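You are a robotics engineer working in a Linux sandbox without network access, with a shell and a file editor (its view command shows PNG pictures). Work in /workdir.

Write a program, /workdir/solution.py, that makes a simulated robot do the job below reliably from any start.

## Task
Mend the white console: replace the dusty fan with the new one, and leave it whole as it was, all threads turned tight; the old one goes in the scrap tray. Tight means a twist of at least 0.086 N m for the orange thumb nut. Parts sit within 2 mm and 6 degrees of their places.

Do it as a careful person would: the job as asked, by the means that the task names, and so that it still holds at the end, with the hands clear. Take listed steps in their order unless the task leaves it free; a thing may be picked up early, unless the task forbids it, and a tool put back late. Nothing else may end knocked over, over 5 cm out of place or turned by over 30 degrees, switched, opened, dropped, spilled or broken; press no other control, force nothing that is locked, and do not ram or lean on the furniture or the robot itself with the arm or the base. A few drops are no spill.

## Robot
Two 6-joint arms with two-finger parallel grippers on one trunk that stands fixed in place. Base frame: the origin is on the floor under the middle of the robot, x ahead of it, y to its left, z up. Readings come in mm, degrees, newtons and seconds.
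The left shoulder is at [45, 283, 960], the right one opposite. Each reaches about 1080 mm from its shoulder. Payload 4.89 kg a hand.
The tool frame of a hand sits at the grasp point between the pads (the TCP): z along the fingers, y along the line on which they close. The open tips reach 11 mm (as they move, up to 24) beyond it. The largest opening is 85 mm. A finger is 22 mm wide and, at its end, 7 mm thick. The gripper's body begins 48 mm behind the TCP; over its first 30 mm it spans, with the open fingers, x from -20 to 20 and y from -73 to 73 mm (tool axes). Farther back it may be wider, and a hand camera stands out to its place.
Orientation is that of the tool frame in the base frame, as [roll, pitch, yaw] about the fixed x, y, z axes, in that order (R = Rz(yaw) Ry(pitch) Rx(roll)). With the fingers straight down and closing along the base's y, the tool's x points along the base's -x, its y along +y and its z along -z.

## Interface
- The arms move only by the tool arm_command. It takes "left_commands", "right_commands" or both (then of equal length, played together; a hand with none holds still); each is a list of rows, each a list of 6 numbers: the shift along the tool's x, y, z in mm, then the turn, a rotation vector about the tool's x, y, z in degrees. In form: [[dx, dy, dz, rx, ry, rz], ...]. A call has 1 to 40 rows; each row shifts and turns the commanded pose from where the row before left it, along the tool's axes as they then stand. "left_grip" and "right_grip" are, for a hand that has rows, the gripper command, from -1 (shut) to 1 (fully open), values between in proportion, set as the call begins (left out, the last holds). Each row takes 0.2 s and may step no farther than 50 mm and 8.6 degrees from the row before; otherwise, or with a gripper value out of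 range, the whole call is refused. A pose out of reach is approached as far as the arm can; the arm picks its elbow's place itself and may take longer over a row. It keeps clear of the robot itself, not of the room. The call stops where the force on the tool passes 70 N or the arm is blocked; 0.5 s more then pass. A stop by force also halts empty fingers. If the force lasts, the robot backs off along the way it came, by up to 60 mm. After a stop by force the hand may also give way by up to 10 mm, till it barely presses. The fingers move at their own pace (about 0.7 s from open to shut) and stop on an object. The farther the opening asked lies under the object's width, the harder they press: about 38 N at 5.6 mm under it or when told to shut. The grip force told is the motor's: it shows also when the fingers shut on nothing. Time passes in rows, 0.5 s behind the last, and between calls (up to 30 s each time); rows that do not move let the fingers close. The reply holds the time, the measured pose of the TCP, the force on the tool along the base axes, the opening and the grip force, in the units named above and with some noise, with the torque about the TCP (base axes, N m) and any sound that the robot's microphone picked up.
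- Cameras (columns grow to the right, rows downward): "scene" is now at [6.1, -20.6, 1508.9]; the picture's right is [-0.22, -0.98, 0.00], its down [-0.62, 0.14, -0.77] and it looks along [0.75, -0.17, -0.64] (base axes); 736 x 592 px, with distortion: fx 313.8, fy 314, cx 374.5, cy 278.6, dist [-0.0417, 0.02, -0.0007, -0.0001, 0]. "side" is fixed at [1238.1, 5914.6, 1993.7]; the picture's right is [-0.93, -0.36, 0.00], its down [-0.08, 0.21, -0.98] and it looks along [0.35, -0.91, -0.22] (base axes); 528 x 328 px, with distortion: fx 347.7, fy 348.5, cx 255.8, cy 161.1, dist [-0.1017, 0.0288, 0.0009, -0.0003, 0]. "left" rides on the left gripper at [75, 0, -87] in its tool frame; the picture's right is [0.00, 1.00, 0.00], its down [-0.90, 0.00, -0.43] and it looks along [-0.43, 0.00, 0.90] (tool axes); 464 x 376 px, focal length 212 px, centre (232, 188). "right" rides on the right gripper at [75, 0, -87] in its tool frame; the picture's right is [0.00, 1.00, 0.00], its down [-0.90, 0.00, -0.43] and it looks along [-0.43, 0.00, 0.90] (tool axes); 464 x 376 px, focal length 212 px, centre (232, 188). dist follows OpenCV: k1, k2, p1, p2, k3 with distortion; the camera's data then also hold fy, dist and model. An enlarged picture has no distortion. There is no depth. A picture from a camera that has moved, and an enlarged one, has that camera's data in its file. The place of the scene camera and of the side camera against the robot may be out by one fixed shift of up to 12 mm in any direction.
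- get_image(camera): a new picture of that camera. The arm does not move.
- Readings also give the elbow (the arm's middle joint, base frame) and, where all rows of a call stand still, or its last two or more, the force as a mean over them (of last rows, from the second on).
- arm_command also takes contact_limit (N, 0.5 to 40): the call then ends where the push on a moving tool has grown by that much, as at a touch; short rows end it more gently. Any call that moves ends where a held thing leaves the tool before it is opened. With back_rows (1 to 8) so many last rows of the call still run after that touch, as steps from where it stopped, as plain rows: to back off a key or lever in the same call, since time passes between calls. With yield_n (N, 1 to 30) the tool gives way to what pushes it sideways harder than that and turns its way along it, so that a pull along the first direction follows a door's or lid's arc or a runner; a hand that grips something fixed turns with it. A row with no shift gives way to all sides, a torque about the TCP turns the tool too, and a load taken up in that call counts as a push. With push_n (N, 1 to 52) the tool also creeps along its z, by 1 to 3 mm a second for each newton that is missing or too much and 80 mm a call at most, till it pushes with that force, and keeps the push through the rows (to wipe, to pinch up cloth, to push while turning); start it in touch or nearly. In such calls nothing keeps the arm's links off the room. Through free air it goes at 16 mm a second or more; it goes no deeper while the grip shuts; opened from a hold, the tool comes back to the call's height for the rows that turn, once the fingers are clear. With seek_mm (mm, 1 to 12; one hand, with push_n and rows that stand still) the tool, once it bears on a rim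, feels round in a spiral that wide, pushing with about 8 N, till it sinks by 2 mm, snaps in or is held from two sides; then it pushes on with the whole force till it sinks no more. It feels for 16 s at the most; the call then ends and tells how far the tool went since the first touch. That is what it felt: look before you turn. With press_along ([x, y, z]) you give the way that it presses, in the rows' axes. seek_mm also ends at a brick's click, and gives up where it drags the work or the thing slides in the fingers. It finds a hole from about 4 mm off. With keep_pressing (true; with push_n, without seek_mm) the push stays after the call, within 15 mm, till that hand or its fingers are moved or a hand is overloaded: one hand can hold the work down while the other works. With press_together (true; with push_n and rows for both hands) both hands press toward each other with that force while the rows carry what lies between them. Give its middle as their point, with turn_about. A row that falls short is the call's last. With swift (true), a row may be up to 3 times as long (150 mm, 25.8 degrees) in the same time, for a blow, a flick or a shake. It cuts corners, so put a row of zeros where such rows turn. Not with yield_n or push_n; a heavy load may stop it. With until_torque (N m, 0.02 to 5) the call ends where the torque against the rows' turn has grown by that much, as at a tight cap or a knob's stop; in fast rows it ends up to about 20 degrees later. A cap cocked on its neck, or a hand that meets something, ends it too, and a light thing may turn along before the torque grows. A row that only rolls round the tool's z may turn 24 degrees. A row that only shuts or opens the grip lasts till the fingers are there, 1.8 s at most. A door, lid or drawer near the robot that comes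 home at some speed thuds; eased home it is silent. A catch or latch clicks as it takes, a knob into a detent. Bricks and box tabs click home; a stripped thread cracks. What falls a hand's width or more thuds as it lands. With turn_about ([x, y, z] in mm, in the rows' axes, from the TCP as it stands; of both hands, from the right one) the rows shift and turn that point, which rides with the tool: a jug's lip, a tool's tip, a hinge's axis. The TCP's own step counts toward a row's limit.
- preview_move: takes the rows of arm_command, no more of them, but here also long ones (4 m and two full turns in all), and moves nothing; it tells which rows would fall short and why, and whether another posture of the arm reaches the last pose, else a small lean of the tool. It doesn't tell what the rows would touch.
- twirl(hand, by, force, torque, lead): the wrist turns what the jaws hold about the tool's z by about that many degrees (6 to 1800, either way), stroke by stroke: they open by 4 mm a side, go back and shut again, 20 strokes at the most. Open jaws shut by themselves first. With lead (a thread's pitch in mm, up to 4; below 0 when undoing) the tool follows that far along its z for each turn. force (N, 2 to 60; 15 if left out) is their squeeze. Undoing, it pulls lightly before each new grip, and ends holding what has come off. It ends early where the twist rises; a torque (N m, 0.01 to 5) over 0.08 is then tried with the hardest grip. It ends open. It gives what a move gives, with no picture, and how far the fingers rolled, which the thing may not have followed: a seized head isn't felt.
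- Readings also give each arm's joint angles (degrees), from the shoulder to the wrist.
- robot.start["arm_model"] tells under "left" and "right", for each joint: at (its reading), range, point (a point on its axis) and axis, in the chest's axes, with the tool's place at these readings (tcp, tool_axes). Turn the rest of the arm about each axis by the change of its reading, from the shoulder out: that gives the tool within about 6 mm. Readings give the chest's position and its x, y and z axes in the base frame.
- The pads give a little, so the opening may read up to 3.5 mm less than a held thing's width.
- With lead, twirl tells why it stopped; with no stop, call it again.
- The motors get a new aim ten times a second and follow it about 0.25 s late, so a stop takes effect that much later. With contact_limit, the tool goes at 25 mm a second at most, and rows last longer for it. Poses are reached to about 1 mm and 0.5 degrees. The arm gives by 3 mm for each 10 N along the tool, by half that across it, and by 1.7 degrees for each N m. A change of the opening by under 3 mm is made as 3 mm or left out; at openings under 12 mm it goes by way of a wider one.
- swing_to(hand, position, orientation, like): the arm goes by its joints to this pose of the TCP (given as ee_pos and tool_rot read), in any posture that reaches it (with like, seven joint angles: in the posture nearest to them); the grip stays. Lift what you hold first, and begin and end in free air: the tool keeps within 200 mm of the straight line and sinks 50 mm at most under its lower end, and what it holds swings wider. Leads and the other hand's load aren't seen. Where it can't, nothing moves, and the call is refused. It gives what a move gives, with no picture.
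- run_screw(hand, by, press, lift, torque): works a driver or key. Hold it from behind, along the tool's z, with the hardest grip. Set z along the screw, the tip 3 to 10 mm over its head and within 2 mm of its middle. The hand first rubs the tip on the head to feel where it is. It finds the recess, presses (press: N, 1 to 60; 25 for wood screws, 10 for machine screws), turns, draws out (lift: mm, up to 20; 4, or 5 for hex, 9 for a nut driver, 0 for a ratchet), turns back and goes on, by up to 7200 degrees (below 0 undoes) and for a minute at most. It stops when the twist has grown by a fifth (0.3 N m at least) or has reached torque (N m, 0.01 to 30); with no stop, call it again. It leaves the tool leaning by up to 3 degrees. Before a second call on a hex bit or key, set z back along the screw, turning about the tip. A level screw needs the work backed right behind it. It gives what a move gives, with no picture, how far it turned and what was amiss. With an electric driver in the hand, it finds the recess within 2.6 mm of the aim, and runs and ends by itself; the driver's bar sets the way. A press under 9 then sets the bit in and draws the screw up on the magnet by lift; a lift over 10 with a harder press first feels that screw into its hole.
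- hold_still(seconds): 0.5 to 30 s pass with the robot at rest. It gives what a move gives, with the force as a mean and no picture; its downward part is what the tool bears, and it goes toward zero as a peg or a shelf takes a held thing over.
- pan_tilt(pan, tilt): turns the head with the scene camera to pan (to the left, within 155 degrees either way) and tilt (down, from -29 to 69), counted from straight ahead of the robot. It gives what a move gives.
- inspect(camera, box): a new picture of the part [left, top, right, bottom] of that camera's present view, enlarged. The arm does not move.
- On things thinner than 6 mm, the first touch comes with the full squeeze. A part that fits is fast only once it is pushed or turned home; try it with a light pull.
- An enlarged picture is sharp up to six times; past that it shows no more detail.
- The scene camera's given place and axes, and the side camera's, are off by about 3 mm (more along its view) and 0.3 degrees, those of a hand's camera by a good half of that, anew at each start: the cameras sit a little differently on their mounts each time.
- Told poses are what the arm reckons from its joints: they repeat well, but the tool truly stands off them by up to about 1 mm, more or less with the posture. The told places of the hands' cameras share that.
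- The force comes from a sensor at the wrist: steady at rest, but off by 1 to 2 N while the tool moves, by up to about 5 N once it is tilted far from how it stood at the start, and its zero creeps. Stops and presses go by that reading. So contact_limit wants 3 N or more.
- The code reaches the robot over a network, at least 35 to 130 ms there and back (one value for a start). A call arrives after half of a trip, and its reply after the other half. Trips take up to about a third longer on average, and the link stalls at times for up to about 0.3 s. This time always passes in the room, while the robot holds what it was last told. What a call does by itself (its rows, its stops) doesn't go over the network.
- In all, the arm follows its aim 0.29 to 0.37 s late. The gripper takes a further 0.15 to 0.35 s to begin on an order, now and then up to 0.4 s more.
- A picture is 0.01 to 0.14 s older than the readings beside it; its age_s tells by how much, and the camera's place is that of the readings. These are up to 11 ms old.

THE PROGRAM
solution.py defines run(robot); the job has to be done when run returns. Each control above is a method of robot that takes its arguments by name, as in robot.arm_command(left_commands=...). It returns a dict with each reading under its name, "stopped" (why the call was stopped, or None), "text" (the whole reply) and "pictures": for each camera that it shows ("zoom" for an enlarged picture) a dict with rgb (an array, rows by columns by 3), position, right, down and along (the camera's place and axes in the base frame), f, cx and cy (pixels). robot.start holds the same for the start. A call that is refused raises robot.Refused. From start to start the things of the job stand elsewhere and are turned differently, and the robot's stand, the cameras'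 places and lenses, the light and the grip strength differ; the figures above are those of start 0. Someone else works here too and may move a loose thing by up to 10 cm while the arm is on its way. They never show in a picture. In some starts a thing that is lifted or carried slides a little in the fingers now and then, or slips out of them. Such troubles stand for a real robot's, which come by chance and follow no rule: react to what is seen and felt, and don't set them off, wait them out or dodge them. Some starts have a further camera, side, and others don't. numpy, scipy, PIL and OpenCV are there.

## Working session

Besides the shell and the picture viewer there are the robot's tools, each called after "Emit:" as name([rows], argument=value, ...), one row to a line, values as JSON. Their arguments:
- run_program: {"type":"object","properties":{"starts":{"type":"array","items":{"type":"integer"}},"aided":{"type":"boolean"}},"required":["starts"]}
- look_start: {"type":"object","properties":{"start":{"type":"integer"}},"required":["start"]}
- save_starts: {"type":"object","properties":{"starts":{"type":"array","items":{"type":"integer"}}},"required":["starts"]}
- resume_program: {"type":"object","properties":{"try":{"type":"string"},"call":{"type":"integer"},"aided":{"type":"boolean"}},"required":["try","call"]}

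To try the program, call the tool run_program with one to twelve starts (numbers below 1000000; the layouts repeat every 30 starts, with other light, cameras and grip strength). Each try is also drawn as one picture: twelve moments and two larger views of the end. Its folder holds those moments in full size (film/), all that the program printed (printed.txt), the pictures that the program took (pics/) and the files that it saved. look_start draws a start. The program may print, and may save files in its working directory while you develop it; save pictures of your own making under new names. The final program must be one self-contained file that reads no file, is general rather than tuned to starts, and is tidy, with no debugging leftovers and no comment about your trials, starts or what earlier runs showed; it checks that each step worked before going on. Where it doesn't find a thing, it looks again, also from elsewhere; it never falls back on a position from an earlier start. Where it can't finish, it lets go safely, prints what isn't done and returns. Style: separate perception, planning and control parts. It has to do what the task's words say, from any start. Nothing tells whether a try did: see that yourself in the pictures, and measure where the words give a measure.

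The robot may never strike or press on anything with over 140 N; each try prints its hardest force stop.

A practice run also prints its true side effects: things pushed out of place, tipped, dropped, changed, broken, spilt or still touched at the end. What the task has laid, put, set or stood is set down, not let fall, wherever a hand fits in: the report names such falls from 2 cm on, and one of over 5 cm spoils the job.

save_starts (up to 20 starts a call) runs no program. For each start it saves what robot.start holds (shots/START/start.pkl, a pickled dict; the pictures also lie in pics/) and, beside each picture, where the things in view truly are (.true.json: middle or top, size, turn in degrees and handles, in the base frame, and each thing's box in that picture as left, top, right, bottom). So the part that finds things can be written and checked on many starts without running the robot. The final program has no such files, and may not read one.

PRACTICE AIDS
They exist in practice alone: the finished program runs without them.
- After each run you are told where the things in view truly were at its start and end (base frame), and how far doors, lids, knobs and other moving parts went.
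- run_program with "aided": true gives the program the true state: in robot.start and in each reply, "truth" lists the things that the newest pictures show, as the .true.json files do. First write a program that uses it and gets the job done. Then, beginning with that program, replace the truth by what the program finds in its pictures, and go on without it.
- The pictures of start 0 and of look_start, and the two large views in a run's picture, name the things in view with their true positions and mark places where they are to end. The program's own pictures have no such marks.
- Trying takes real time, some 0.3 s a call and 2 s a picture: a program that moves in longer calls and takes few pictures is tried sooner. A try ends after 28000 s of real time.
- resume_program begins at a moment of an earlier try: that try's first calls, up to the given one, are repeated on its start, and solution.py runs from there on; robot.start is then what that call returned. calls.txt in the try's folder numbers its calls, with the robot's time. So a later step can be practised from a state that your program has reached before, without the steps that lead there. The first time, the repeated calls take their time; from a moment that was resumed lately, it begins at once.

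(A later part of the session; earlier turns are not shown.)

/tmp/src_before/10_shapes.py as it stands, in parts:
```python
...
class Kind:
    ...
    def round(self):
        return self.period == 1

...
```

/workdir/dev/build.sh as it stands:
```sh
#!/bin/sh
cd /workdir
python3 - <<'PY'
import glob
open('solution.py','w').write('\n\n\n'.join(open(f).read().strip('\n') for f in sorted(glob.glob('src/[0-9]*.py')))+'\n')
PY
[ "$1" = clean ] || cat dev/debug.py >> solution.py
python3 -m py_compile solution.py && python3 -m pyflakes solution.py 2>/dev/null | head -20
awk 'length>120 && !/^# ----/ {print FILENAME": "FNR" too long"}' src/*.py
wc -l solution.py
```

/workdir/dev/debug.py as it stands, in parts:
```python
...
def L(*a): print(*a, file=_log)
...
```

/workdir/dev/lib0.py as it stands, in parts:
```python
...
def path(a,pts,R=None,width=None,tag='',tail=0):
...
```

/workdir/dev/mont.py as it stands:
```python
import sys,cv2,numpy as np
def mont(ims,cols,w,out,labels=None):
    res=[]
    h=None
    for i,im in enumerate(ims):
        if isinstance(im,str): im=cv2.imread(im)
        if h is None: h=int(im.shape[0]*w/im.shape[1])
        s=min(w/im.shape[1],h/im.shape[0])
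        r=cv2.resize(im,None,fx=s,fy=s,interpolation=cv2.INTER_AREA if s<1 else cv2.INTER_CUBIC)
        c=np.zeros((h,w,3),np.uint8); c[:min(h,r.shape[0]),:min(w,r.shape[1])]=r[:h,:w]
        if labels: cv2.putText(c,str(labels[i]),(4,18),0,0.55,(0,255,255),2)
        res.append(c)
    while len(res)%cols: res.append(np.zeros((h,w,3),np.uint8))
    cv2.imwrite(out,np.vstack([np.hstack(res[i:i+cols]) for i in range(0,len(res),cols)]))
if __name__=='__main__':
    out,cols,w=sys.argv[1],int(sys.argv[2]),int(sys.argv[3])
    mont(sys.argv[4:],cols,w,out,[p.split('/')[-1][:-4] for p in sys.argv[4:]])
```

Emit:
run_program(starts=[102,103,104,105,106,107,108,109,110,111,112,113])

```text
start 102: the program ran to its end; ended at 748 s after 381 calls; force stops 0; side effects: none; picture: runs/060_start102/film.png
truly, at the start (base frame, mm): new fan middle [612.0, 101.0, 757.0], turned 15.0 degrees; fan hatch middle [852.0, -39.0, 821.0], turned -45.0 degrees; scrap top [767.0, 180.0, 754.0], turned -45.0 degrees; purple small plug middle [619.0, 375.0, 749.0], turned 135.0 degrees; green small plug middle [565.0, 428.0, 749.0], turned 135.0 degrees; red flat plug middle [599.0, 408.0, 749.0], turned 135.0 degrees; blue flat plug middle [654.0, 355.0, 749.0], turned 135.0 degrees; yellow small plug middle [675.0, 323.0, 749.0], turned 135.0 degrees; white console middle [852.0, -39.0, 784.0], turned -45.0 degrees; scrap tray middle [767.0, 180.0, 762.0], turned -45.0 degrees; purple lead middle [719.0, 474.0, 747.0]; green lead middle [665.0, 528.0, 747.0]; red lead middle [700.0, 509.0, 747.0]; lead mat middle [723.0, 479.0, 742.0], turned -45.0 degrees
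truly, at the end (base frame, mm): new fan middle [853.0, -39.0, 783.0], turned 45.0 degrees; fan hatch middle [853.0, -39.0, 821.0], turned -45.0 degrees; dusty fan middle [758.0, 172.0, 761.0], turned 45.0 degrees; scrap top [767.0, 180.0, 754.0], turned -45.0 degrees; white console middle [853.0, -39.0, 784.0], turned -45.0 degrees; console work board middle [873.0, -18.0, 749.0], turned -45.0 degrees; scrap tray middle [767.0, 180.0, 762.0], turned -45.0 degrees; console leaflet middle [1037.0, 275.0, 873.0], turned -46.0 degrees
The second nut is tight: it holds a twist of 0.13 N m.
The first nut is tight: it holds a twist of 0.12 N m.
The new fan is in, the console is closed, and the dusty fan lies in the scrap tray.

start 103: the program ran to its end; ended at 742 s after 374 calls; force stops 0; side effects: none; picture: runs/060_start103/film.png
truly, at the start (base frame, mm): new fan middle [520.0, 134.0, 757.0], turned 48.0 degrees; fan hatch middle [746.0, -4.0, 821.0], turned -45.0 degrees; scrap top [661.0, 216.0, 754.0], turned -45.0 degrees; white console middle [746.0, -4.0, 784.0], turned -45.0 degrees; yellow small plug middle [569.0, 358.0, 749.0], turned 135.0 degrees; blue flat plug middle [548.0, 391.0, 749.0], turned 135.0 degrees; purple small plug middle [513.0, 410.0, 749.0], turned 135.0 degrees; scrap tray middle [661.0, 216.0, 762.0], turned -45.0 degrees; red flat plug middle [493.0, 443.0, 749.0], turned 135.0 degrees; console work board middle [767.0, 18.0, 749.0], turned -45.0 degrees; green small plug middle [459.0, 463.0, 749.0], turned 135.0 degrees; yellow lead middle [669.0, 458.0, 747.0]; purple lead middle [613.0, 510.0, 747.0]; blue lead middle [649.0, 492.0, 747.0]; lead mat middle [617.0, 514.0, 742.0], turned -45.0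 degrees; red lead middle [594.0, 544.0, 747.0]
truly, at the end (base frame, mm): new fan middle [746.0, -3.0, 783.0], turned 45.0 degrees; fan hatch middle [746.0, -3.0, 821.0], turned -45.0 degrees; dusty fan middle [660.0, 217.0, 761.0], turned -45.0 degrees; scrap top [661.0, 216.0, 754.0], turned -45.0 degrees; white console middle [746.0, -3.0, 784.0], turned -45.0 degrees; console work board middle [767.0, 18.0, 749.0], turned -45.0 degrees; scrap tray middle [661.0, 216.0, 762.0], turned -45.0 degrees; console leaflet middle [1046.0, 167.0, 873.0], turned -38.0 degrees; green lead middle [559.0, 563.0, 747.0]; green small plug middle [459.0, 463.0, 749.0], turned 135.0 degrees
The second nut is tight: it holds a twist of 0.14 N m.
The first nut is tight: it holds a twist of 0.13 N m.
The new fan is in, the console is closed, and the dusty fan lies in the scrap tray.

start 104: the program ran to its end; ended at 750 s after 385 calls; force stops 0; side effects: none; picture: runs/060_start104/film.png
truly, at the start (base frame, mm): new fan middle [511.0, -3.0, 757.0], turned -22.0 degrees; fan hatch middle [711.0, -110.0, 821.0], turned -45.0 degrees; scrap top [626.0, 110.0, 754.0], turned -45.0 degrees; scrap tray middle [626.0, 110.0, 762.0], turned -45.0 degrees; yellow small plug middle [534.0, 252.0, 749.0], turned 135.0 degrees; blue flat plug middle [512.0, 285.0, 749.0], turned 135.0 degrees; purple small plug middle [478.0, 304.0, 749.0], turned 135.0 degrees; red flat plug middle [457.0, 337.0, 749.0], turned 135.0 degrees; yellow lead middle [633.0, 352.0, 747.0]; green small plug middle [423.0, 357.0, 749.0], turned 135.0 degrees; blue lead middle [614.0, 386.0, 747.0]; white console middle [711.0, -110.0, 784.0], turned -45.0 degrees;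 purple lead middle [578.0, 404.0, 747.0]; lead mat middle [582.0, 408.0, 742.0], turned -45.0 degrees; console work board middle [732.0, -88.0, 749.0], turned -45.0 degrees; red lead middle [559.0, 438.0, 747.0]
truly, at the end (base frame, mm): new fan middle [712.0, -109.0, 783.0], turned -45.0 degrees; fan hatch middle [711.0, -109.0, 821.0], turned -45.0 degrees; dusty fan middle [625.0, 111.0, 761.0], turned -45.0 degrees; scrap top [626.0, 110.0, 754.0], turned -45.0 degrees; white console middle [711.0, -109.0, 784.0], turned -45.0 degrees; console work board middle [732.0, -88.0, 749.0], turned -45.0 degrees; scrap tray middle [626.0, 110.0, 762.0], turned -45.0 degrees; console leaflet middle [934.0, 138.0, 873.0], turned -55.0 degrees
The second nut is tight: it holds a twist of 0.14 N m.
The first nut is tight: it holds a twist of 0.15 N m.
The new fan is in, the console is closed, and the dusty fan lies in the scrap tray.

start 105: the program ran to its end; ended at 795 s after 396 calls; force stops 0; side effects: none; picture: runs/060_start105/film.png
truly, at the start (base frame, mm): new fan middle [500.0, -43.0, 757.0], turned 127.0 degrees; fan hatch middle [746.0, -145.0, 821.0], turned -45.0 degrees; scrap top [661.0, 74.0, 754.0], turned -45.0 degrees; yellow small plug middle [569.0, 217.0, 749.0], turned 135.0 degrees; scrap tray middle [661.0, 74.0, 762.0], turned -45.0 degrees; blue flat plug middle [548.0, 249.0, 749.0], turned 135.0 degrees; purple small plug middle [513.0, 269.0, 749.0], turned 135.0 degrees; yellow lead middle [669.0, 317.0, 747.0]; red flat plug middle [493.0, 302.0, 749.0], turned 135.0 degrees; blue lead middle [649.0, 351.0, 747.0]; white console middle [746.0, -145.0, 784.0], turned -45.0 degrees; purple lead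 middle [613.0, 368.0, 747.0]; green small plug middle [459.0, 322.0, 749.0], turned 135.0 degrees; lead mat middle [617.0, 373.0, 742.0], turned -45.0 degrees; red lead middle [594.0, 403.0, 747.0]; green lead middle [559.0, 422.0, 747.0]
truly, at the end (base frame, mm): new fan middle [747.0, -144.0, 783.0], turned 135.0 degrees; fan hatch middle [746.0, -144.0, 821.0], turned -45.0 degrees; dusty fan middle [661.0, 75.0, 761.0], turned -45.0 degrees; scrap top [661.0, 74.0, 754.0], turned -45.0 degrees; white console middle [746.0, -144.0, 784.0], turned -45.0 degrees; console work board middle [767.0, -124.0, 749.0], turned -45.0 degrees; scrap tray middle [661.0, 74.0, 762.0], turned -45.0 degrees; console leaflet middle [1030.0, 83.0, 873.0], turned -61.0 degrees
Setback: the new fan slipped out of the fingers.
The second nut is tight: it holds a twist of 0.12 N m.
The first nut is tight: it holds a twist of 0.12 N m.
The new fan is in, the console is closed, and the dusty fan lies in the scrap tray.

start 106: the program ran to its end; ended at 756 s after 377 calls; force stops 0; side effects: none; picture: runs/060_start106/film.png
truly, at the start (base frame, mm): new fan middle [598.0, 40.0, 757.0], turned -159.0 degrees; fan hatch middle [817.0, -74.0, 821.0], turned -45.0 degrees; scrap top [732.0, 145.0, 754.0], turned -45.0 degrees; yellow small plug middle [640.0, 288.0, 749.0], turned 135.0 degrees; scrap tray middle [732.0, 145.0, 762.0], turned -45.0 degrees; blue flat plug middle [618.0, 320.0, 749.0], turned 135.0 degrees; purple small plug middle [584.0, 339.0, 749.0], turned 135.0 degrees; red flat plug middle [563.0, 372.0, 749.0], turned 135.0 degrees; green small plug middle [529.0, 392.0, 749.0], turned 135.0 degrees; yellow lead middle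 [739.0, 387.0, 747.0]; blue lead middle [720.0, 421.0, 747.0]; purple lead middle [684.0, 439.0, 747.0]; lead mat middle [688.0, 443.0, 742.0], turned -45.0 degrees; white console middle [817.0, -74.0, 784.0], turned -45.0 degrees; red lead middle [665.0, 474.0, 747.0]; green lead middle [629.0, 492.0, 747.0]
truly, at the end (base frame, mm): new fan middle [817.0, -75.0, 783.0], turned -135.0 degrees; fan hatch middle [817.0, -75.0, 821.0], turned -45.0 degrees; dusty fan middle [731.0, 145.0, 761.0], turned -45.0 degrees; scrap top [732.0, 145.0, 754.0], turned -45.0 degrees; white console middle [817.0, -75.0, 784.0], turned -45.0 degrees; console work board middle [838.0, -53.0, 749.0], turned -45.0 degrees; scrap tray middle [732.0, 145.0, 762.0], turned -45.0 degrees; console leaflet middle [1090.0, 140.0, 873.0], turned -33.0 degrees
The second nut is tight: it holds a twist of 0.12 N m.
The first nut is tight: it holds a twist of 0.12 N m.
The new fan is in, the console is closed, and the dusty fan lies in the scrap tray.

start 107: the program ran to its end; ended at 838 s after 416 calls; force stops 0; side effects: none; picture: runs/060_start107/film.png
truly, at the start (base frame, mm): new fan middle [496.0, 0.0, 756.0], turned 138.0 degrees; fan hatch middle [711.0, -39.0, 821.0], turned -45.0 degrees; scrap top [626.0, 180.0, 754.0], turned -45.0 degrees; yellow lead middle [633.0, 423.0, 747.0]; yellow small plug middle [534.0, 323.0, 749.0], turned 135.0 degrees; scrap tray middle [626.0, 180.0, 762.0], turned -45.0 degrees; blue lead middle [614.0, 457.0, 747.0]; blue flat plug middle [512.0, 355.0, 749.0], turned 135.0 degrees; console leaflet middle [919.0, 295.0, 873.0], turned -40.0 degrees; purple lead middle [578.0, 474.0, 747.0]; lead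 mat middle [582.0, 479.0, 742.0], turned -45.0 degrees; purple small plug middle [478.0, 375.0, 749.0], turned 135.0 degrees; white console middle [711.0, -39.0, 784.0], turned -45.0 degrees; yellow flat plug middle [735.0, 524.0, 749.0], turned -45.0 degrees; red lead middle [559.0, 509.0, 747.0]; red flat plug middle [457.0, 408.0, 749.0], turned 135.0 degrees
truly, at the end (base frame, mm): new fan middle [710.0, -38.0, 783.0], turned -135.0 degrees; fan hatch middle [711.0, -39.0, 821.0], turned -45.0 degrees; dusty fan middle [625.0, 182.0, 761.0], turned -45.0 degrees; scrap top [626.0, 180.0, 754.0], turned -45.0 degrees; white console middle [711.0, -39.0, 784.0], turned -45.0 degrees; console work board middle [732.0, -18.0, 749.0], turned -45.0 degrees; scrap tray middle [626.0, 180.0, 762.0], turned -45.0 degrees; console leaflet middle [919.0, 295.0, 873.0], turned -40.0 degrees; green lead middle [523.0, 528.0, 747.0]
The second nut is tight: it holds a twist of 0.12 N m.
The first nut is tight: it holds a twist of 0.15 N m.
Setback: the fingers did not get hold of the dust filter.
Setback: the hatch slipped out of the fingers.
The new fan is in, the console is closed, and the dusty fan lies in the scrap tray.

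start 108: the program ran to its end; ended at 777 s after 371 calls; force stops 0; side effects: none; picture: runs/060_start108/film.png
truly, at the start (base frame, mm): new fan middle [311.0, -298.0, 757.0], turned -33.0 degrees; fan hatch middle [425.0, -530.0, 821.0], turned -90.0 degrees; scrap top [520.0, -315.0, 754.0], turned -90.0 degrees; white console middle [425.0, -530.0, 784.0], turned -90.0 degrees; console work board middle [455.0, -530.0, 749.0], turned -90.0 degrees; purple small plug middle [553.0, -73.0, 749.0], turned 90.0 degrees; blue flat plug middle [564.0, -111.0, 749.0], turned 90.0 degrees; red flat plug middle [562.0, -35.0, 749.0], turned 90.0 degrees; yellow small plug middle [556.0, -149.0, 749.0], turned 90.0 degrees; green small plug middle [552.0, 3.0, 749.0], turned 90.0 degrees; purple lead middle [694.0, -73.0, 747.0]; lead mat middle [700.0, -73.0, 742.0], turned -90.0 degrees; blue lead middle [707.0, -111.0, 747.0]; red lead middle [705.0, -35.0, 747.0]; yellow lead middle [697.0, -149.0, 747.0]; green lead middle [693.0, 3.0, 747.0]
truly, at the end (base frame, mm): new fan middle [424.0, -530.0, 783.0], turned 0.0 degrees; fan hatch middle [424.0, -530.0, 821.0], turned -90.0 degrees; dusty fan middle [520.0, -314.0, 761.0], turned -90.0 degrees; scrap top [520.0, -315.0, 754.0], turned -90.0 degrees; white console middle [424.0, -530.0, 784.0], turned -90.0 degrees; console work board middle [455.0, -530.0, 749.0], turned -90.0 degrees; scrap tray middle [520.0, -315.0, 762.0], turned -90.0 degrees; console leaflet middle [744.0, -430.0, 873.0], turned -96.0 degrees
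The second nut is tight: it holds a twist of 0.12 N m.
The first nut is tight: it holds a twist of 0.12 N m.
The new fan is in, the console is closed, and the dusty fan lies in the scrap tray.

start 109: the program ran to its end; ended at 993 s after 496 calls; force stops 0; side effects: none; picture: runs/060_start109/film.png
truly, at the start (base frame, mm): new fan middle [516.0, 8.0, 757.0], turned -119.0 degrees; fan hatch middle [711.0, -110.0, 821.0], turned -45.0 degrees; scrap top [626.0, 110.0, 754.0], turned -45.0 degrees; scrap tray middle [626.0, 110.0, 762.0], turned -45.0 degrees; yellow small plug middle [534.0, 252.0, 749.0], turned 135.0 degrees; white console middle [711.0, -110.0, 784.0], turned -45.0 degrees; blue flat plug middle [512.0, 285.0, 749.0], turned 135.0 degrees; purple small plug middle [478.0, 304.0, 749.0], turned 135.0 degrees; red flat plug middle [457.0, 337.0, 749.0], turned 135.0 degrees; yellow lead middle [633.0, 352.0, 747.0]; console work board middle [732.0, -88.0, 749.0], turned -45.0 degrees; green small plug middle [423.0, 357.0, 749.0], turned 135.0 degrees; blue lead middle [614.0, 386.0, 747.0]; purple lead middle [578.0, 404.0, 747.0]; lead mat middle [582.0, 408.0, 742.0], turned -45.0 degrees; red lead middle [559.0, 438.0, 747.0]
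truly, at the end (base frame, mm): new fan middle [710.0, -109.0, 783.0], turned -135.0 degrees; fan hatch middle [711.0, -109.0, 821.0], turned -45.0 degrees; dusty fan middle [625.0, 111.0, 761.0], turned -45.0 degrees; scrap top [626.0, 110.0, 754.0], turned -45.0 degrees; white console middle [711.0, -109.0, 784.0], turned -45.0 degrees; console work board middle [732.0, -88.0, 749.0], turned -45.0 degrees; scrap tray middle [626.0, 110.0, 762.0], turned -45.0 degrees; console leaflet middle [941.0, 165.0, 873.0], turned -29.0 degrees
Setback: the dusty fan slipped out of the fingers.
Setback: the dusty fan slipped out of the fingers.
Setback: the new fan slipped out of the fingers.
Setback: the new fan slipped out of the fingers.
Setback: the fingers did not get hold of the guard.
Setback: the guard is held askew.
Setback: the guard slipped out of the fingers.
The second nut is tight: it holds a twist of 0.16 N m.
The first nut is tight: it holds a twist of 0.12 N m.
Setback: the dust filter slipped out of the fingers.
The new fan is in, the console is closed, and the dusty fan lies in the scrap tray.

start 110: the program ran to its end; ended at 781 s after 389 calls; force stops 0; side effects: none; picture: runs/060_start110/film.png
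truly, at the start (base frame, mm): new fan middle [549.0, 124.0, 757.0], turned 124.0 degrees; fan hatch middle [746.0, -4.0, 821.0], turned -45.0 degrees; scrap top [661.0, 216.0, 754.0], turned -45.0 degrees; yellow small plug middle [569.0, 358.0, 749.0], turned 135.0 degrees; blue flat plug middle [548.0, 391.0, 749.0], turned 135.0 degrees; purple small plug middle [513.0, 410.0, 749.0], turned 135.0 degrees; red flat plug middle [493.0, 443.0, 749.0], turned 135.0 degrees; yellow lead middle [669.0, 458.0, 747.0]; scrap tray middle [661.0, 216.0, 762.0], turned -45.0 degrees; blue lead middle [649.0, 492.0, 747.0]; purple lead middle [613.0, 510.0, 747.0]; green small plug middle [459.0, 463.0, 749.0], turned 135.0 degrees; lead mat middle [617.0, 514.0, 742.0], turned -45.0 degrees; red lead middle [594.0, 544.0, 747.0]; green lead middle [559.0, 563.0, 747.0]; white console middle [746.0, -4.0, 784.0], turned -45.0 degrees
truly, at the end (base frame, mm): new fan middle [746.0, -3.0, 783.0], turned 135.0 degrees; fan hatch middle [746.0, -3.0, 821.0], turned -45.0 degrees; dusty fan middle [660.0, 217.0, 761.0], turned -45.0 degrees; scrap top [661.0, 216.0, 754.0], turned -45.0 degrees; white console middle [746.0, -3.0, 784.0], turned -45.0 degrees; console work board middle [767.0, 18.0, 749.0], turned -45.0 degrees; scrap tray middle [661.0, 216.0, 762.0], turned -45.0 degrees; console leaflet middle [1004.0, 292.0, 873.0], turned -66.0 degrees; green lead middle [559.0, 563.0, 747.0]; green small plug middle [459.0, 463.0, 749.0], turned 135.0 degrees
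The second nut is tight: it holds a twist of 0.15 N m.
The first nut is tight: it holds a twist of 0.12 N m.
The new fan is in, the console is closed, and the dusty fan lies in the scrap tray.

start 111: the program ran to its end; ended at 765 s after 381 calls; force stops 1, the hardest at 70 N; side effects: none; picture: runs/060_start111/film.png
truly, at the start (base frame, mm): new fan middle [319.0, -246.0, 757.0], turned -38.0 degrees; fan hatch middle [425.0, -480.0, 821.0], turned -90.0 degrees; scrap top [520.0, -265.0, 754.0], turned -90.0 degrees; blue flat plug middle [564.0, -61.0, 749.0], turned 90.0 degrees; yellow small plug middle [556.0, -99.0, 749.0], turned 90.0 degrees; purple small plug middle [553.0, -23.0, 749.0], turned 90.0 degrees; red flat plug middle [562.0, 15.0, 749.0], turned 90.0 degrees; green small plug middle [552.0, 53.0, 749.0], turned 90.0 degrees; yellow lead middle [697.0, -99.0, 747.0]; purple lead middle [694.0, -23.0, 747.0]; white console middle [425.0, -480.0, 784.0], turned -90.0 degrees; blue lead middle [707.0, -61.0, 747.0]; lead mat middle [700.0, -23.0, 742.0], turned -90.0 degrees; red lead middle [705.0, 15.0, 747.0]; scrap tray middle [520.0, -265.0, 762.0], turned -90.0 degrees; green lead middle [693.0, 53.0, 747.0]
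truly, at the end (base frame, mm): fan hatch middle [425.0, -479.0, 821.0], turned -90.0 degrees; dusty fan middle [521.0, -264.0, 761.0], turned -90.0 degrees; scrap top [520.0, -265.0, 754.0], turned -90.0 degrees; white console middle [425.0, -479.0, 784.0], turned -90.0 degrees; console work board middle [455.0, -480.0, 749.0], turned -90.0 degrees; scrap tray middle [520.0, -265.0, 762.0], turned -90.0 degrees; console leaflet middle [793.0, -420.0, 873.0], turned -105.0 degrees
The second nut is tight: it holds a twist of 0.17 N m.
The first nut is tight: it holds a twist of 0.12 N m.
The new fan is in, the console is closed, and the dusty fan lies in the scrap tray.

start 112: the program ran to its end; ended at 838 s after 406 calls; force stops 0; side effects: none; picture: runs/060_start112/film.png
truly, at the start (base frame, mm): new fan middle [324.0, -269.0, 757.0], turned -3.0 degrees; fan hatch middle [425.0, -530.0, 821.0], turned -90.0 degrees; scrap top [447.0, -289.0, 754.0], turned 131.0 degrees; purple small plug middle [553.0, -73.0, 749.0], turned 90.0 degrees; blue flat plug middle [564.0, -111.0, 749.0], turned 90.0 degrees; red flat plug middle [562.0, -35.0, 749.0], turned 90.0 degrees; yellow small plug middle [556.0, -149.0, 749.0], turned 90.0 degrees; green small plug middle [552.0, 3.0, 749.0], turned 90.0 degrees; white console middle [425.0, -530.0, 784.0], turned -90.0 degrees; purple lead middle [694.0, -73.0, 747.0]; lead mat middle [700.0, -73.0, 742.0], turned -90.0 degrees; red lead middle [705.0, -35.0, 747.0]; blue lead middle [707.0, -111.0, 747.0]; yellow lead middle [697.0, -149.0, 747.0]; green lead middle [693.0, 3.0, 747.0]; console work board middle [455.0, -530.0, 749.0], turned -90.0 degrees
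truly, at the end (base frame, mm): fan hatch middle [424.0, -530.0, 821.0], turned -90.0 degrees; dusty fan middle [447.0, -288.0, 761.0], turned -139.0 degrees; scrap top [447.0, -289.0, 754.0], turned 131.0 degrees; white console middle [424.0, -530.0, 784.0], turned -90.0 degrees; console work board middle [455.0, -530.0, 749.0], turned -90.0 degrees; scrap tray middle [447.0, -289.0, 762.0], turned 131.0 degrees; console leaflet middle [815.0, -458.0, 873.0], turned -90.0 degrees
The second nut is tight: it holds a twist of 0.12 N m.
The first nut is tight: it holds a twist of 0.12 N m.
The new fan is in, the console is closed, and the dusty fan lies in the scrap tray.

start 113: the program ran to its end; ended at 829 s after 431 calls; force stops 0; side effects: none; picture: runs/060_start113/film.png
truly, at the start (base frame, mm): new fan middle [574.0, -6.0, 757.0], turned 112.0 degrees; fan hatch middle [781.0, -110.0, 821.0], turned -45.0 degrees; scrap top [697.0, 110.0, 754.0], turned -45.0 degrees; yellow small plug middle [604.0, 252.0, 749.0], turned 135.0 degrees; blue flat plug middle [583.0, 285.0, 749.0], turned 135.0 degrees; purple small plug middle [549.0, 304.0, 749.0], turned 135.0 degrees; scrap tray middle [697.0, 110.0, 762.0], turned -45.0 degrees; red flat plug middle [528.0, 337.0, 749.0], turned 135.0 degrees; green small plug middle [494.0, 357.0, 749.0], turned 135.0 degrees; white console middle [781.0, -110.0, 784.0], turned -45.0 degrees; yellow lead middle [704.0, 352.0, 747.0]; purple lead middle [648.0, 404.0, 747.0]; blue lead middle [684.0, 386.0, 747.0]; lead mat middle [653.0, 408.0, 742.0], turned -45.0 degrees; red lead middle [629.0, 438.0, 747.0]; console work board middle [803.0, -88.0, 749.0], turned -45.0 degrees
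truly, at the end (base frame, mm): new fan middle [782.0, -110.0, 783.0], turned 135.0 degrees; fan hatch middle [781.0, -110.0, 821.0], turned -45.0 degrees; dusty fan middle [695.0, 110.0, 761.0], turned -45.0 degrees; scrap top [697.0, 110.0, 754.0], turned -45.0 degrees; white console middle [781.0, -110.0, 784.0], turned -45.0 degrees; console work board middle [803.0, -88.0, 749.0], turned -45.0 degrees; scrap tray middle [697.0, 110.0, 762.0], turned -45.0 degrees; console leaflet middle [1083.0, 86.0, 873.0], turned -60.0 degrees
Setback: the second nut slipped out of the fingers.
Setback: something is in the way of the fingers at the second nut.
Setback: something is in the way of the fingers at the second nut.
Setback: something is in the way of the fingers at the second nut.
Setback: something is in the way of the fingers at the second nut.
The second nut is tight: it holds a twist of 0.12 N m.
The first nut is tight: it holds a twist of 0.16 N m.
The new fan is in, the console is closed, and the dusty fan lies in the scrap tray.
```

View /workdir/runs/060_start111/film.png

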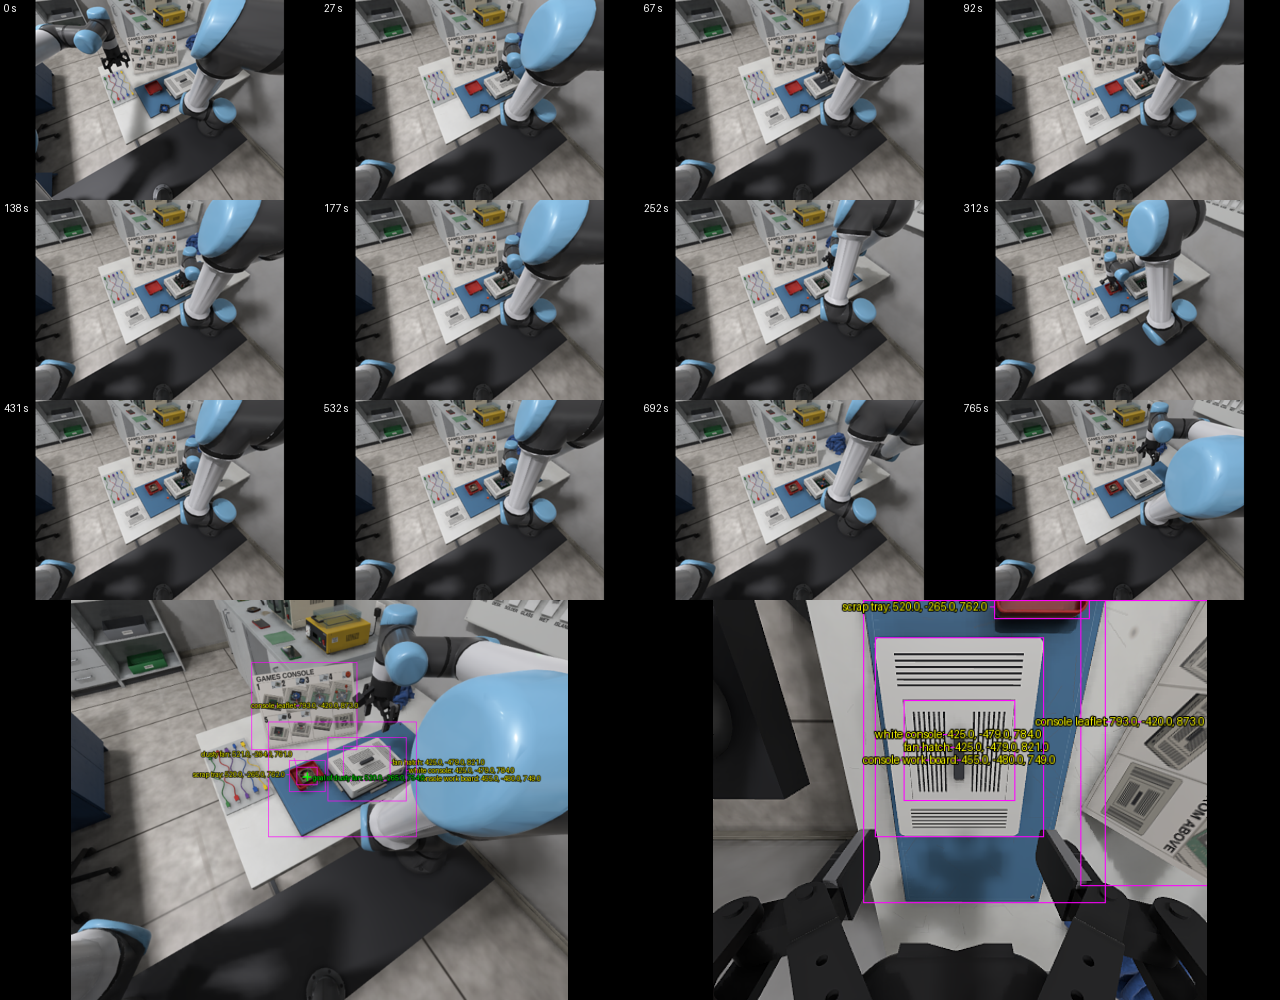

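```bash
cd /workdir && ls runs/060_start111 runs/060_start111/film; head -c 1500 runs/060_start111/calls.txt; grep -v "arm_command$\|inspect$\|get_image$" runs/060_start111/calls.txt; ls runs/060_start111/pics | grep png | tr '\n' ' '
```

```text
runs/060_start111:
calls.txt
film
film.png
pics
printed.txt
solution.py

runs/060_start111/film:
00_0s.png
01_27s.png
02_67s.png
03_92s.png
04_138s.png
05_177s.png
06_252s.png
07_312s.png
08_431s.png
09_532s.png
10_692s.png
11_765s.png
1 1.4 s arm_command
2 5.7 s arm_command
3 9.9 s arm_command
4 10.0 s get_image
5 14.4 s arm_command
6 15.8 s arm_command
7 18.8 s arm_command
8 19.9 s arm_command
9 22.1 s arm_command
10 24.1 s arm_command
11 24.1 s get_image
12 26.8 s arm_command
13 28.0 s arm_command
14 28.1 s get_image
15 30.4 s arm_command
16 30.4 s get_image
17 34.7 s arm_command
18 34.8 s get_image
19 39.0 s arm_command
20 39.0 s get_image
21 41.6 s arm_command
22 41.6 s get_image
23 43.1 s arm_command
24 44.3 s arm_command
25 46.3 s arm_command
26 47.6 s arm_command
27 48.8 s arm_command
28 50.8 s arm_command
29 51.9 s arm_command
30 54.9 s arm_command
31 55.0 s inspect
32 56.8 s arm_command
33 60.4 s arm_command
34 61.6 s arm_command
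35 62.6 s arm_command
36 63.9 s arm_command
37 66.9 s arm_command
38 67.0 s get_image
39 68.9 s arm_command
40 71.0 s arm_command
41 72.6 s arm_command
42 73.8 s arm_command
43 75.1 s arm_command
44 77.1 s arm_command
45 78.1 s arm_command
46 80.4 s arm_command
47 80.4 s inspect
48 82.3 s arm_command
49 85.8 s arm_command
50 87.2 s arm_command
51 88.2 s arm_command
52 89.5 s arm_command
53 91.7 s arm_command
54 91.8 s get_image
55 91.9 s inspect
56 93.2 s arm_command
57 94.8 s arm_command
58 96.1 s arm_command
59 98.5 s arm_command
60 100.3 s arm_command
61 104.6 s arm_command
62 109.0 s arm_command
63 113.0 s arm_command
64 117.1 s arm_command
65 121.3 s arm_command
66 125.8 s arm_command
67 130.0 s arm_command
68 134.0 s arm_command
69 138.2 s arm_command
70 139.2 s arm000_left.png 000_right.png 000_scene.png 000_side.png 005_right.png 014_right.png 018_right.png 020_right.png 023_right.png 025_right.png 028_right.png 039_zoom.png 048_right.png 059_zoom.png 068_right.png 069_zoom.png 111_right.png 112_zoom.png 151_right.png 152_zoom.png 162_zoom.png 170_right.png 171_zoom.png 181_zoom.png 183_zoom.png 184_zoom.png 192_zoom.png 194_zoom.png 196_zoom.png 198_zoom.png 202_zoom.png 204_zoom.png 214_right.png 215_zoom.png 225_right.png 226_zoom.png 228_zoom.png 230_zoom.png 240_right.png 241_zoom.png 251_right.png 252_zoom.png 255_zoom.png 257_zoom.png 268_right.png 318_right.png 319_zoom.png 321_zoom.png 323_zoom.png 335_right.png 375_right.png 376_zoom.png 378_zoom.png 380_zoom.png 390_right.png 397_right.png 399_zoom.png 401_zoom.png 410_right.png 419_right.png 421_zoom.png 423_zoom.png 425_zoom.png 427_zoom.png 429_right.png 
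```

```bash
cd /workdir && cat > dev/t18.py <<'E'
import sys,glob,cv2,os
sys.path.insert(0,'dev')
from mont import mont
# the last plain picture before the filter goes in, for each start
ims=[];L=[]
for run in sys.argv[1:]:
    d='runs/'+run
    fs=sorted(glob.glob(d+'/pics/*_right.png'))
    # from the end: rest, hatch check, hatch carry, filter check, filter carry, nut check
    f=fs[-6]; z=f.replace('_right','_zoom')
    im=cv2.imread(f); ims.append(im); L.append(run[4:]+' '+os.path.basename(f))
mont(ims,4,400,'dev/t.png',L)
E
python3 dev/t18.py $(cd runs; ls -d 060_*); dev/build.sh
```

```text
1975 solution.py
```

View /workdir/dev/t.png

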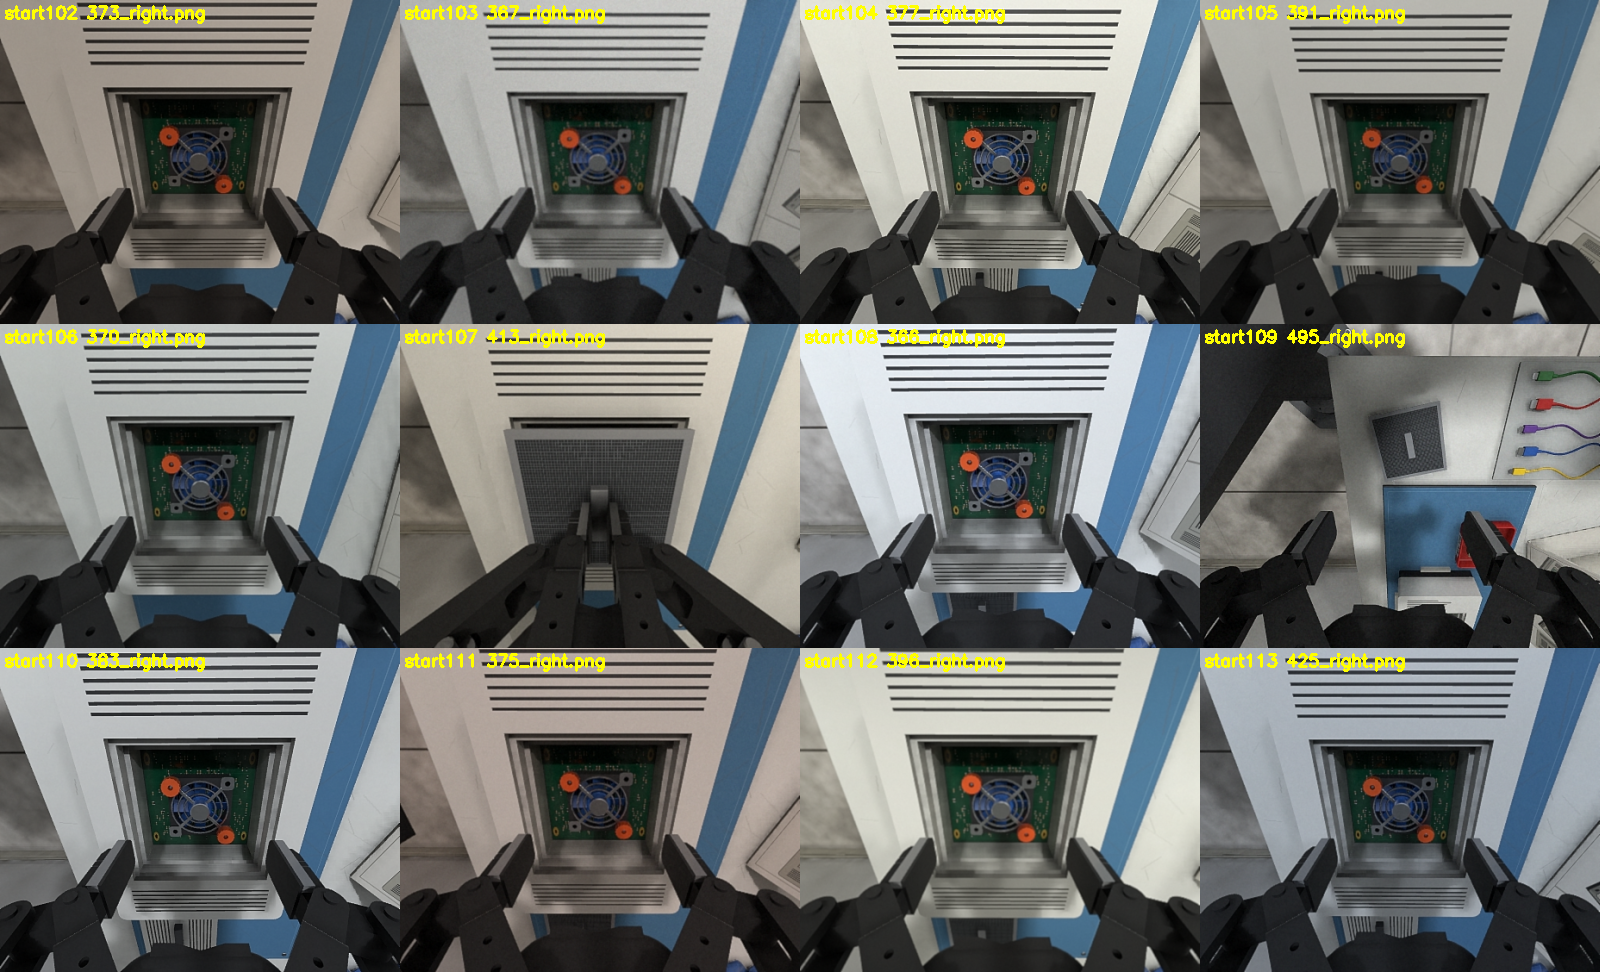

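Emit:
run_program(starts=[111,113], aided=true)

```text
start 111: the program ran to its end; ended at 729 s after 374 calls; force stops 0; side effects: none; picture: runs/061_start111/film.png
truly, at the start (base frame, mm): new fan middle [319.0, -246.0, 757.0], turned -38.0 degrees; fan hatch middle [425.0, -480.0, 821.0], turned -90.0 degrees; scrap top [520.0, -265.0, 754.0], turned -90.0 degrees; blue flat plug middle [564.0, -61.0, 749.0], turned 90.0 degrees; yellow small plug middle [556.0, -99.0, 749.0], turned 90.0 degrees; purple small plug middle [553.0, -23.0, 749.0], turned 90.0 degrees; red flat plug middle [562.0, 15.0, 749.0], turned 90.0 degrees; green small plug middle [552.0, 53.0, 749.0], turned 90.0 degrees; yellow lead middle [697.0, -99.0, 747.0]; purple lead middle [694.0, -23.0, 747.0]; white console middle [425.0, -480.0, 784.0], turned -90.0 degrees; blue lead middle [707.0, -61.0, 747.0]; lead mat middle [700.0, -23.0, 742.0], turned -90.0 degrees; red lead middle [705.0, 15.0, 747.0]; scrap tray middle [520.0, -265.0, 762.0], turned -90.0 degrees; green lead middle [693.0, 53.0, 747.0]
truly, at the end (base frame, mm): fan hatch middle [425.0, -480.0, 821.0], turned -90.0 degrees; dusty fan middle [520.0, -264.0, 761.0], turned -90.0 degrees; scrap top [520.0, -265.0, 754.0], turned -90.0 degrees; white console middle [425.0, -480.0, 784.0], turned -90.0 degrees; console work board middle [455.0, -480.0, 749.0], turned -90.0 degrees; scrap tray middle [520.0, -265.0, 762.0], turned -90.0 degrees; console leaflet middle [793.0, -420.0, 873.0], turned -105.0 degrees
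The second nut is tight: it holds a twist of 0.13 N m.
The first nut is tight: it holds a twist of 0.16 N m.
The new fan is in, the console is closed, and the dusty fan lies in the scrap tray.
time 729.0 calls 374 views 61

start 113: the program ran to its end; ended at 768 s after 382 calls; force stops 0; side effects: none; picture: runs/061_start113/film.png
truly, at the start (base frame, mm): new fan middle [574.0, -6.0, 757.0], turned 112.0 degrees; fan hatch middle [781.0, -110.0, 821.0], turned -45.0 degrees; scrap top [697.0, 110.0, 754.0], turned -45.0 degrees; yellow small plug middle [604.0, 252.0, 749.0], turned 135.0 degrees; blue flat plug middle [583.0, 285.0, 749.0], turned 135.0 degrees; purple small plug middle [549.0, 304.0, 749.0], turned 135.0 degrees; scrap tray middle [697.0, 110.0, 762.0], turned -45.0 degrees; red flat plug middle [528.0, 337.0, 749.0], turned 135.0 degrees; green small plug middle [494.0, 357.0, 749.0], turned 135.0 degrees; white console middle [781.0, -110.0, 784.0], turned -45.0 degrees; yellow lead middle [704.0, 352.0, 747.0]; purple lead middle [648.0, 404.0, 747.0]; blue lead middle [684.0, 386.0, 747.0]; lead mat middle [653.0, 408.0, 742.0], turned -45.0 degrees; red lead middle [629.0, 438.0, 747.0]; console work board middle [803.0, -88.0, 749.0], turned -45.0 degrees
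truly, at the end (base frame, mm): new fan middle [781.0, -111.0, 783.0], turned 135.0 degrees; fan hatch middle [781.0, -110.0, 821.0], turned -45.0 degrees; dusty fan middle [696.0, 110.0, 761.0], turned -45.0 degrees; scrap top [696.0, 110.0, 754.0], turned -45.0 degrees; white console middle [781.0, -110.0, 784.0], turned -45.0 degrees; console work board middle [803.0, -88.0, 749.0], turned -45.0 degrees; scrap tray middle [696.0, 110.0, 762.0], turned -45.0 degrees; console leaflet middle [1083.0, 86.0, 873.0], turned -60.0 degrees
The second nut is tight: it holds a twist of 0.21 N m.
The first nut is tight: it holds a twist of 0.21 N m.
The new fan is in, the console is closed, and the dusty fan lies in the scrap tray.
time 767.9 calls 382 views 61
```

```bash
cd /workdir && python3 - <<'E'
def rd(p):
    r=[l.split() for l in open(p)]; t=[float(x[1]) for x in r]
    return [(int(x[0]),x[3][:3],round(b-a,1)) for x,a,b in zip(r,[0]+t,t)]
a=rd('runs/060_start111/calls.txt'); b=rd('runs/061_start111/calls.txt')
def segs(c):
    out=[];cur=[]
    for x in c:
        if x[1]=='arm': cur.append(x)
        else:
            out.append((x[0],[y[2] for y in cur])); cur=[]
    return [o for o in out if o[1]]
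A,B=segs(a),segs(b)
print(len(A),len(B))
for x,y in zip(A,B):
    if len(x[1])!=len(y[1]) or max(abs(p-q) for p,q in zip(x[1],y[1]))>0.75:
        print('A',x); print('B',y); print()
E
grep -n "^STEP" runs/061_start111/log.txt | tr '\n' ' '
```

```text
50 50
A (47, [1.9, 2.1, 1.6, 1.2, 1.3, 2.0, 1.0, 2.3])
B (48, [2.1, 2.0, 1.2, 1.6, 1.3, 1.2, 2.0, 1.1, 2.2])

A (87, [1.3, 1.6, 1.3, 2.4, 1.8, 4.3, 4.4, 4.0, 4.1, 4.2, 4.5, 4.2, 4.0, 4.2, 1.0, 4.5, 4.0, 1.0, 4.6, 4.0, 1.0, 1.7, 1.0, 2.6, 1.7, 1.4, 3.7, 2.6, 1.0, 1.3, 1.8])
B (91, [1.3, 1.6, 1.3, 2.6, 1.2, 1.3, 1.2, 1.8, 4.1, 4.0, 4.2, 4.1, 4.2, 4.0, 4.3, 4.0, 4.0, 1.1, 4.4, 4.1, 1.0, 4.2, 4.1, 1.0, 1.7, 1.0, 2.6, 1.6, 1.5, 3.6, 1.2, 1.1, 1.2, 1.8])

A (167, [4.2, 2.2])
B (171, [5.0, 2.2])

A (178, [3.8, 4.6, 2.0, 1.1, 2.0, 3.0, 1.3, 2.2])
B (182, [4.2, 4.6, 2.0, 1.1, 2.6, 3.9, 1.2, 2.2])

A (188, [1.5, 1.2, 1.8, 7.8, 1.3, 1.2, 1.2, 1.3])
B (190, [1.5, 3.7, 1.1, 1.3, 1.2, 1.2])

A (213, [1.7, 1.2, 1.3, 1.2, 2.4, 1.2, 1.2, 1.3, 1.8])
B (212, [1.8, 2.4, 1.4, 1.2, 1.3, 1.8])

A (229, [2.7, 4.6, 1.3, 1.2, 1.6, 1.1, 1.4, 1.6, 1.3, 1.8])
B (227, [2.2, 4.6, 1.2, 1.9, 1.2, 1.4, 1.7, 1.2, 1.8])

A (274, [1.2, 1.2, 1.2, 1.3, 1.9, 17.3, 1.6, 2.6, 1.1, 1.2, 1.0, 1.3, 1.0, 0.8, 3.7, 4.0, 4.4, 4.1, 4.2, 4.3, 4.3, 4.0, 4.2, 4.5, 4.5, 4.0, 3.3, 2.8, 1.4, 1.3, 1.2, 1.2, 1.3, 1.2, 1.3, 1.2, 1.2, 1.2, 1.3, 1.2, 1.3, 1.2, 2.2, 1.8])
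B (263, [1.1, 2.0, 3.9, 1.2, 2.6, 1.1, 1.2, 1.2, 1.3, 1.2, 1.1, 0.8, 3.6, 4.5, 5.0, 4.3, 4.2, 5.1, 5.0, 4.9, 5.0, 4.9, 5.1, 4.8, 3.1, 2.7, 1.5, 1.4, 1.2, 1.3, 1.2, 1.2, 1.3, 2.4, 1.8])

A (290, [2.7, 4.6, 1.2, 1.3, 1.8, 1.2, 1.3, 1.6, 1.2, 1.7])
B (278, [2.2, 4.7, 1.2, 1.8, 1.3, 1.2, 1.6, 1.3, 1.6])

A (327, [1.2, 1.2, 2.1, 17.2, 1.3, 2.7, 1.0, 1.1, 1.2, 1.0, 0.8, 3.9, 4.2, 5.1, 5.0, 5.1, 4.8, 4.1, 4.2, 5.9, 4.8, 5.1, 4.0, 3.3, 3.6, 1.5, 1.4, 1.2, 1.3, 1.2, 1.3, 1.2, 1.2, 1.2, 2.6, 1.8])
B (317, [1.1, 1.3, 1.2, 1.2, 2.0, 4.1, 1.3, 2.6, 1.0, 1.1, 1.2, 1.1, 0.8, 3.6, 4.1, 4.0, 4.2, 5.1, 5.0, 4.1, 4.2, 4.2, 4.3, 5.0, 5.1, 3.1, 2.9, 1.4, 1.2, 1.3, 1.2, 1.2, 1.3, 1.2, 1.2, 1.3, 2.4, 1.8])

A (369, [1.6, 1.9, 7.8, 1.7, 1.2, 1.0, 1.8])
B (362, [1.6, 1.3, 1.2, 1.2, 1.8, 8.4, 1.7, 1.2, 1.0, 1.8])

1:STEP 0 call 0 25:STEP 1 call 14 36:STEP 2 call 20 68:STEP 3 call 35 104:STEP 4 call 52 169:STEP 5 call 88 227:STEP 6 call 122 262:STEP 7 call 139 323:STEP 8 call 168 373:STEP 9 call 191 419:STEP 10 call 213 506:STEP 11 call 264 603:STEP 12 call 318 643:STEP 13 call 338 692:STEP 14 call 362 
```

```bash
cd /workdir && sed -n 232,238p runs/060_start111/calls.txt; sed -n 292,297p runs/060_start111/calls.txt; cat > solution.py <<'E'
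def run(robot):
    print(robot.start["text"])
E
grep -h "seek_mm\|eek_mm" runs/061_start11*/log.txt | cut -c1-420
```

```text
232 432.2 s arm_command
233 433.5 s arm_command
234 435.4 s arm_command
235 452.7 s arm_command
236 454.3 s arm_command
237 456.9 s arm_command
238 458.0 s arm_command
292 565.6 s arm_command
293 567.7 s arm_command
294 584.9 s arm_command
295 586.2 s arm_command
296 588.9 s arm_command
297 589.9 s arm_command
  #230 t431  n2 {'push_n': 6, 'eek_mm': 3} [25.18 24.53  3.84] y-0.07 t0.55 j58 F [-0.4, -0.2, -0.4] Tz 0.0 w 14.8 37.3 stopped in row 2 it sank and bears again, or is held from two sides the right tool went since the first touch: [-0.2, 0.0, -0.1]
  #284 t550  n2 {'push_n': 6, 'eek_mm': 3} [-24.91 -25.47   3.83] y0.05 t0.59 j61 F [1.0, 0.0, 1.2] Tz 0.01 w 14.8 37.7 stopped in row 2 it sank and bears again, or is held from two sides the right tool went since the first touch: [-0.2, -0.1, -0.1]
  #357 t704  n2 {'push_n': 25, 'eek_mm': 3} [ 0.36 -0.47 25.73] y0.29 t0.10 j59 F [-1.3, 0.0, 0.6] Tz -0.02 w 14.0 38.0 stopped in row 2 it sank and bears again, or is held from two sides the right tool went since the first touch: [-0.6, -0.1, -1.1] heard: snap
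  #233 t461  n2 {'push_n': 6, 'eek_mm': 3} [24.99 24.87  1.09] y1.02 t1.22 j57 F [0.0, -0.6, 0.1] Tz 0.03 w 14.8 40.7  the right tool went since the first touch: [-0.4, 0.2, -0.8]
  #294 t589  n2 {'push_n': 6, 'eek_mm': 3} [-24.83 -25.     3.84] y0.16 t0.24 j59 F [0.9, 0.1, 0.9] Tz 0.03 w 14.8 41.2 stopped in row 2 it sank and bears again, or is held from two sides the right tool went since the first touch: [-0.1, 0.0, 0.0]
```

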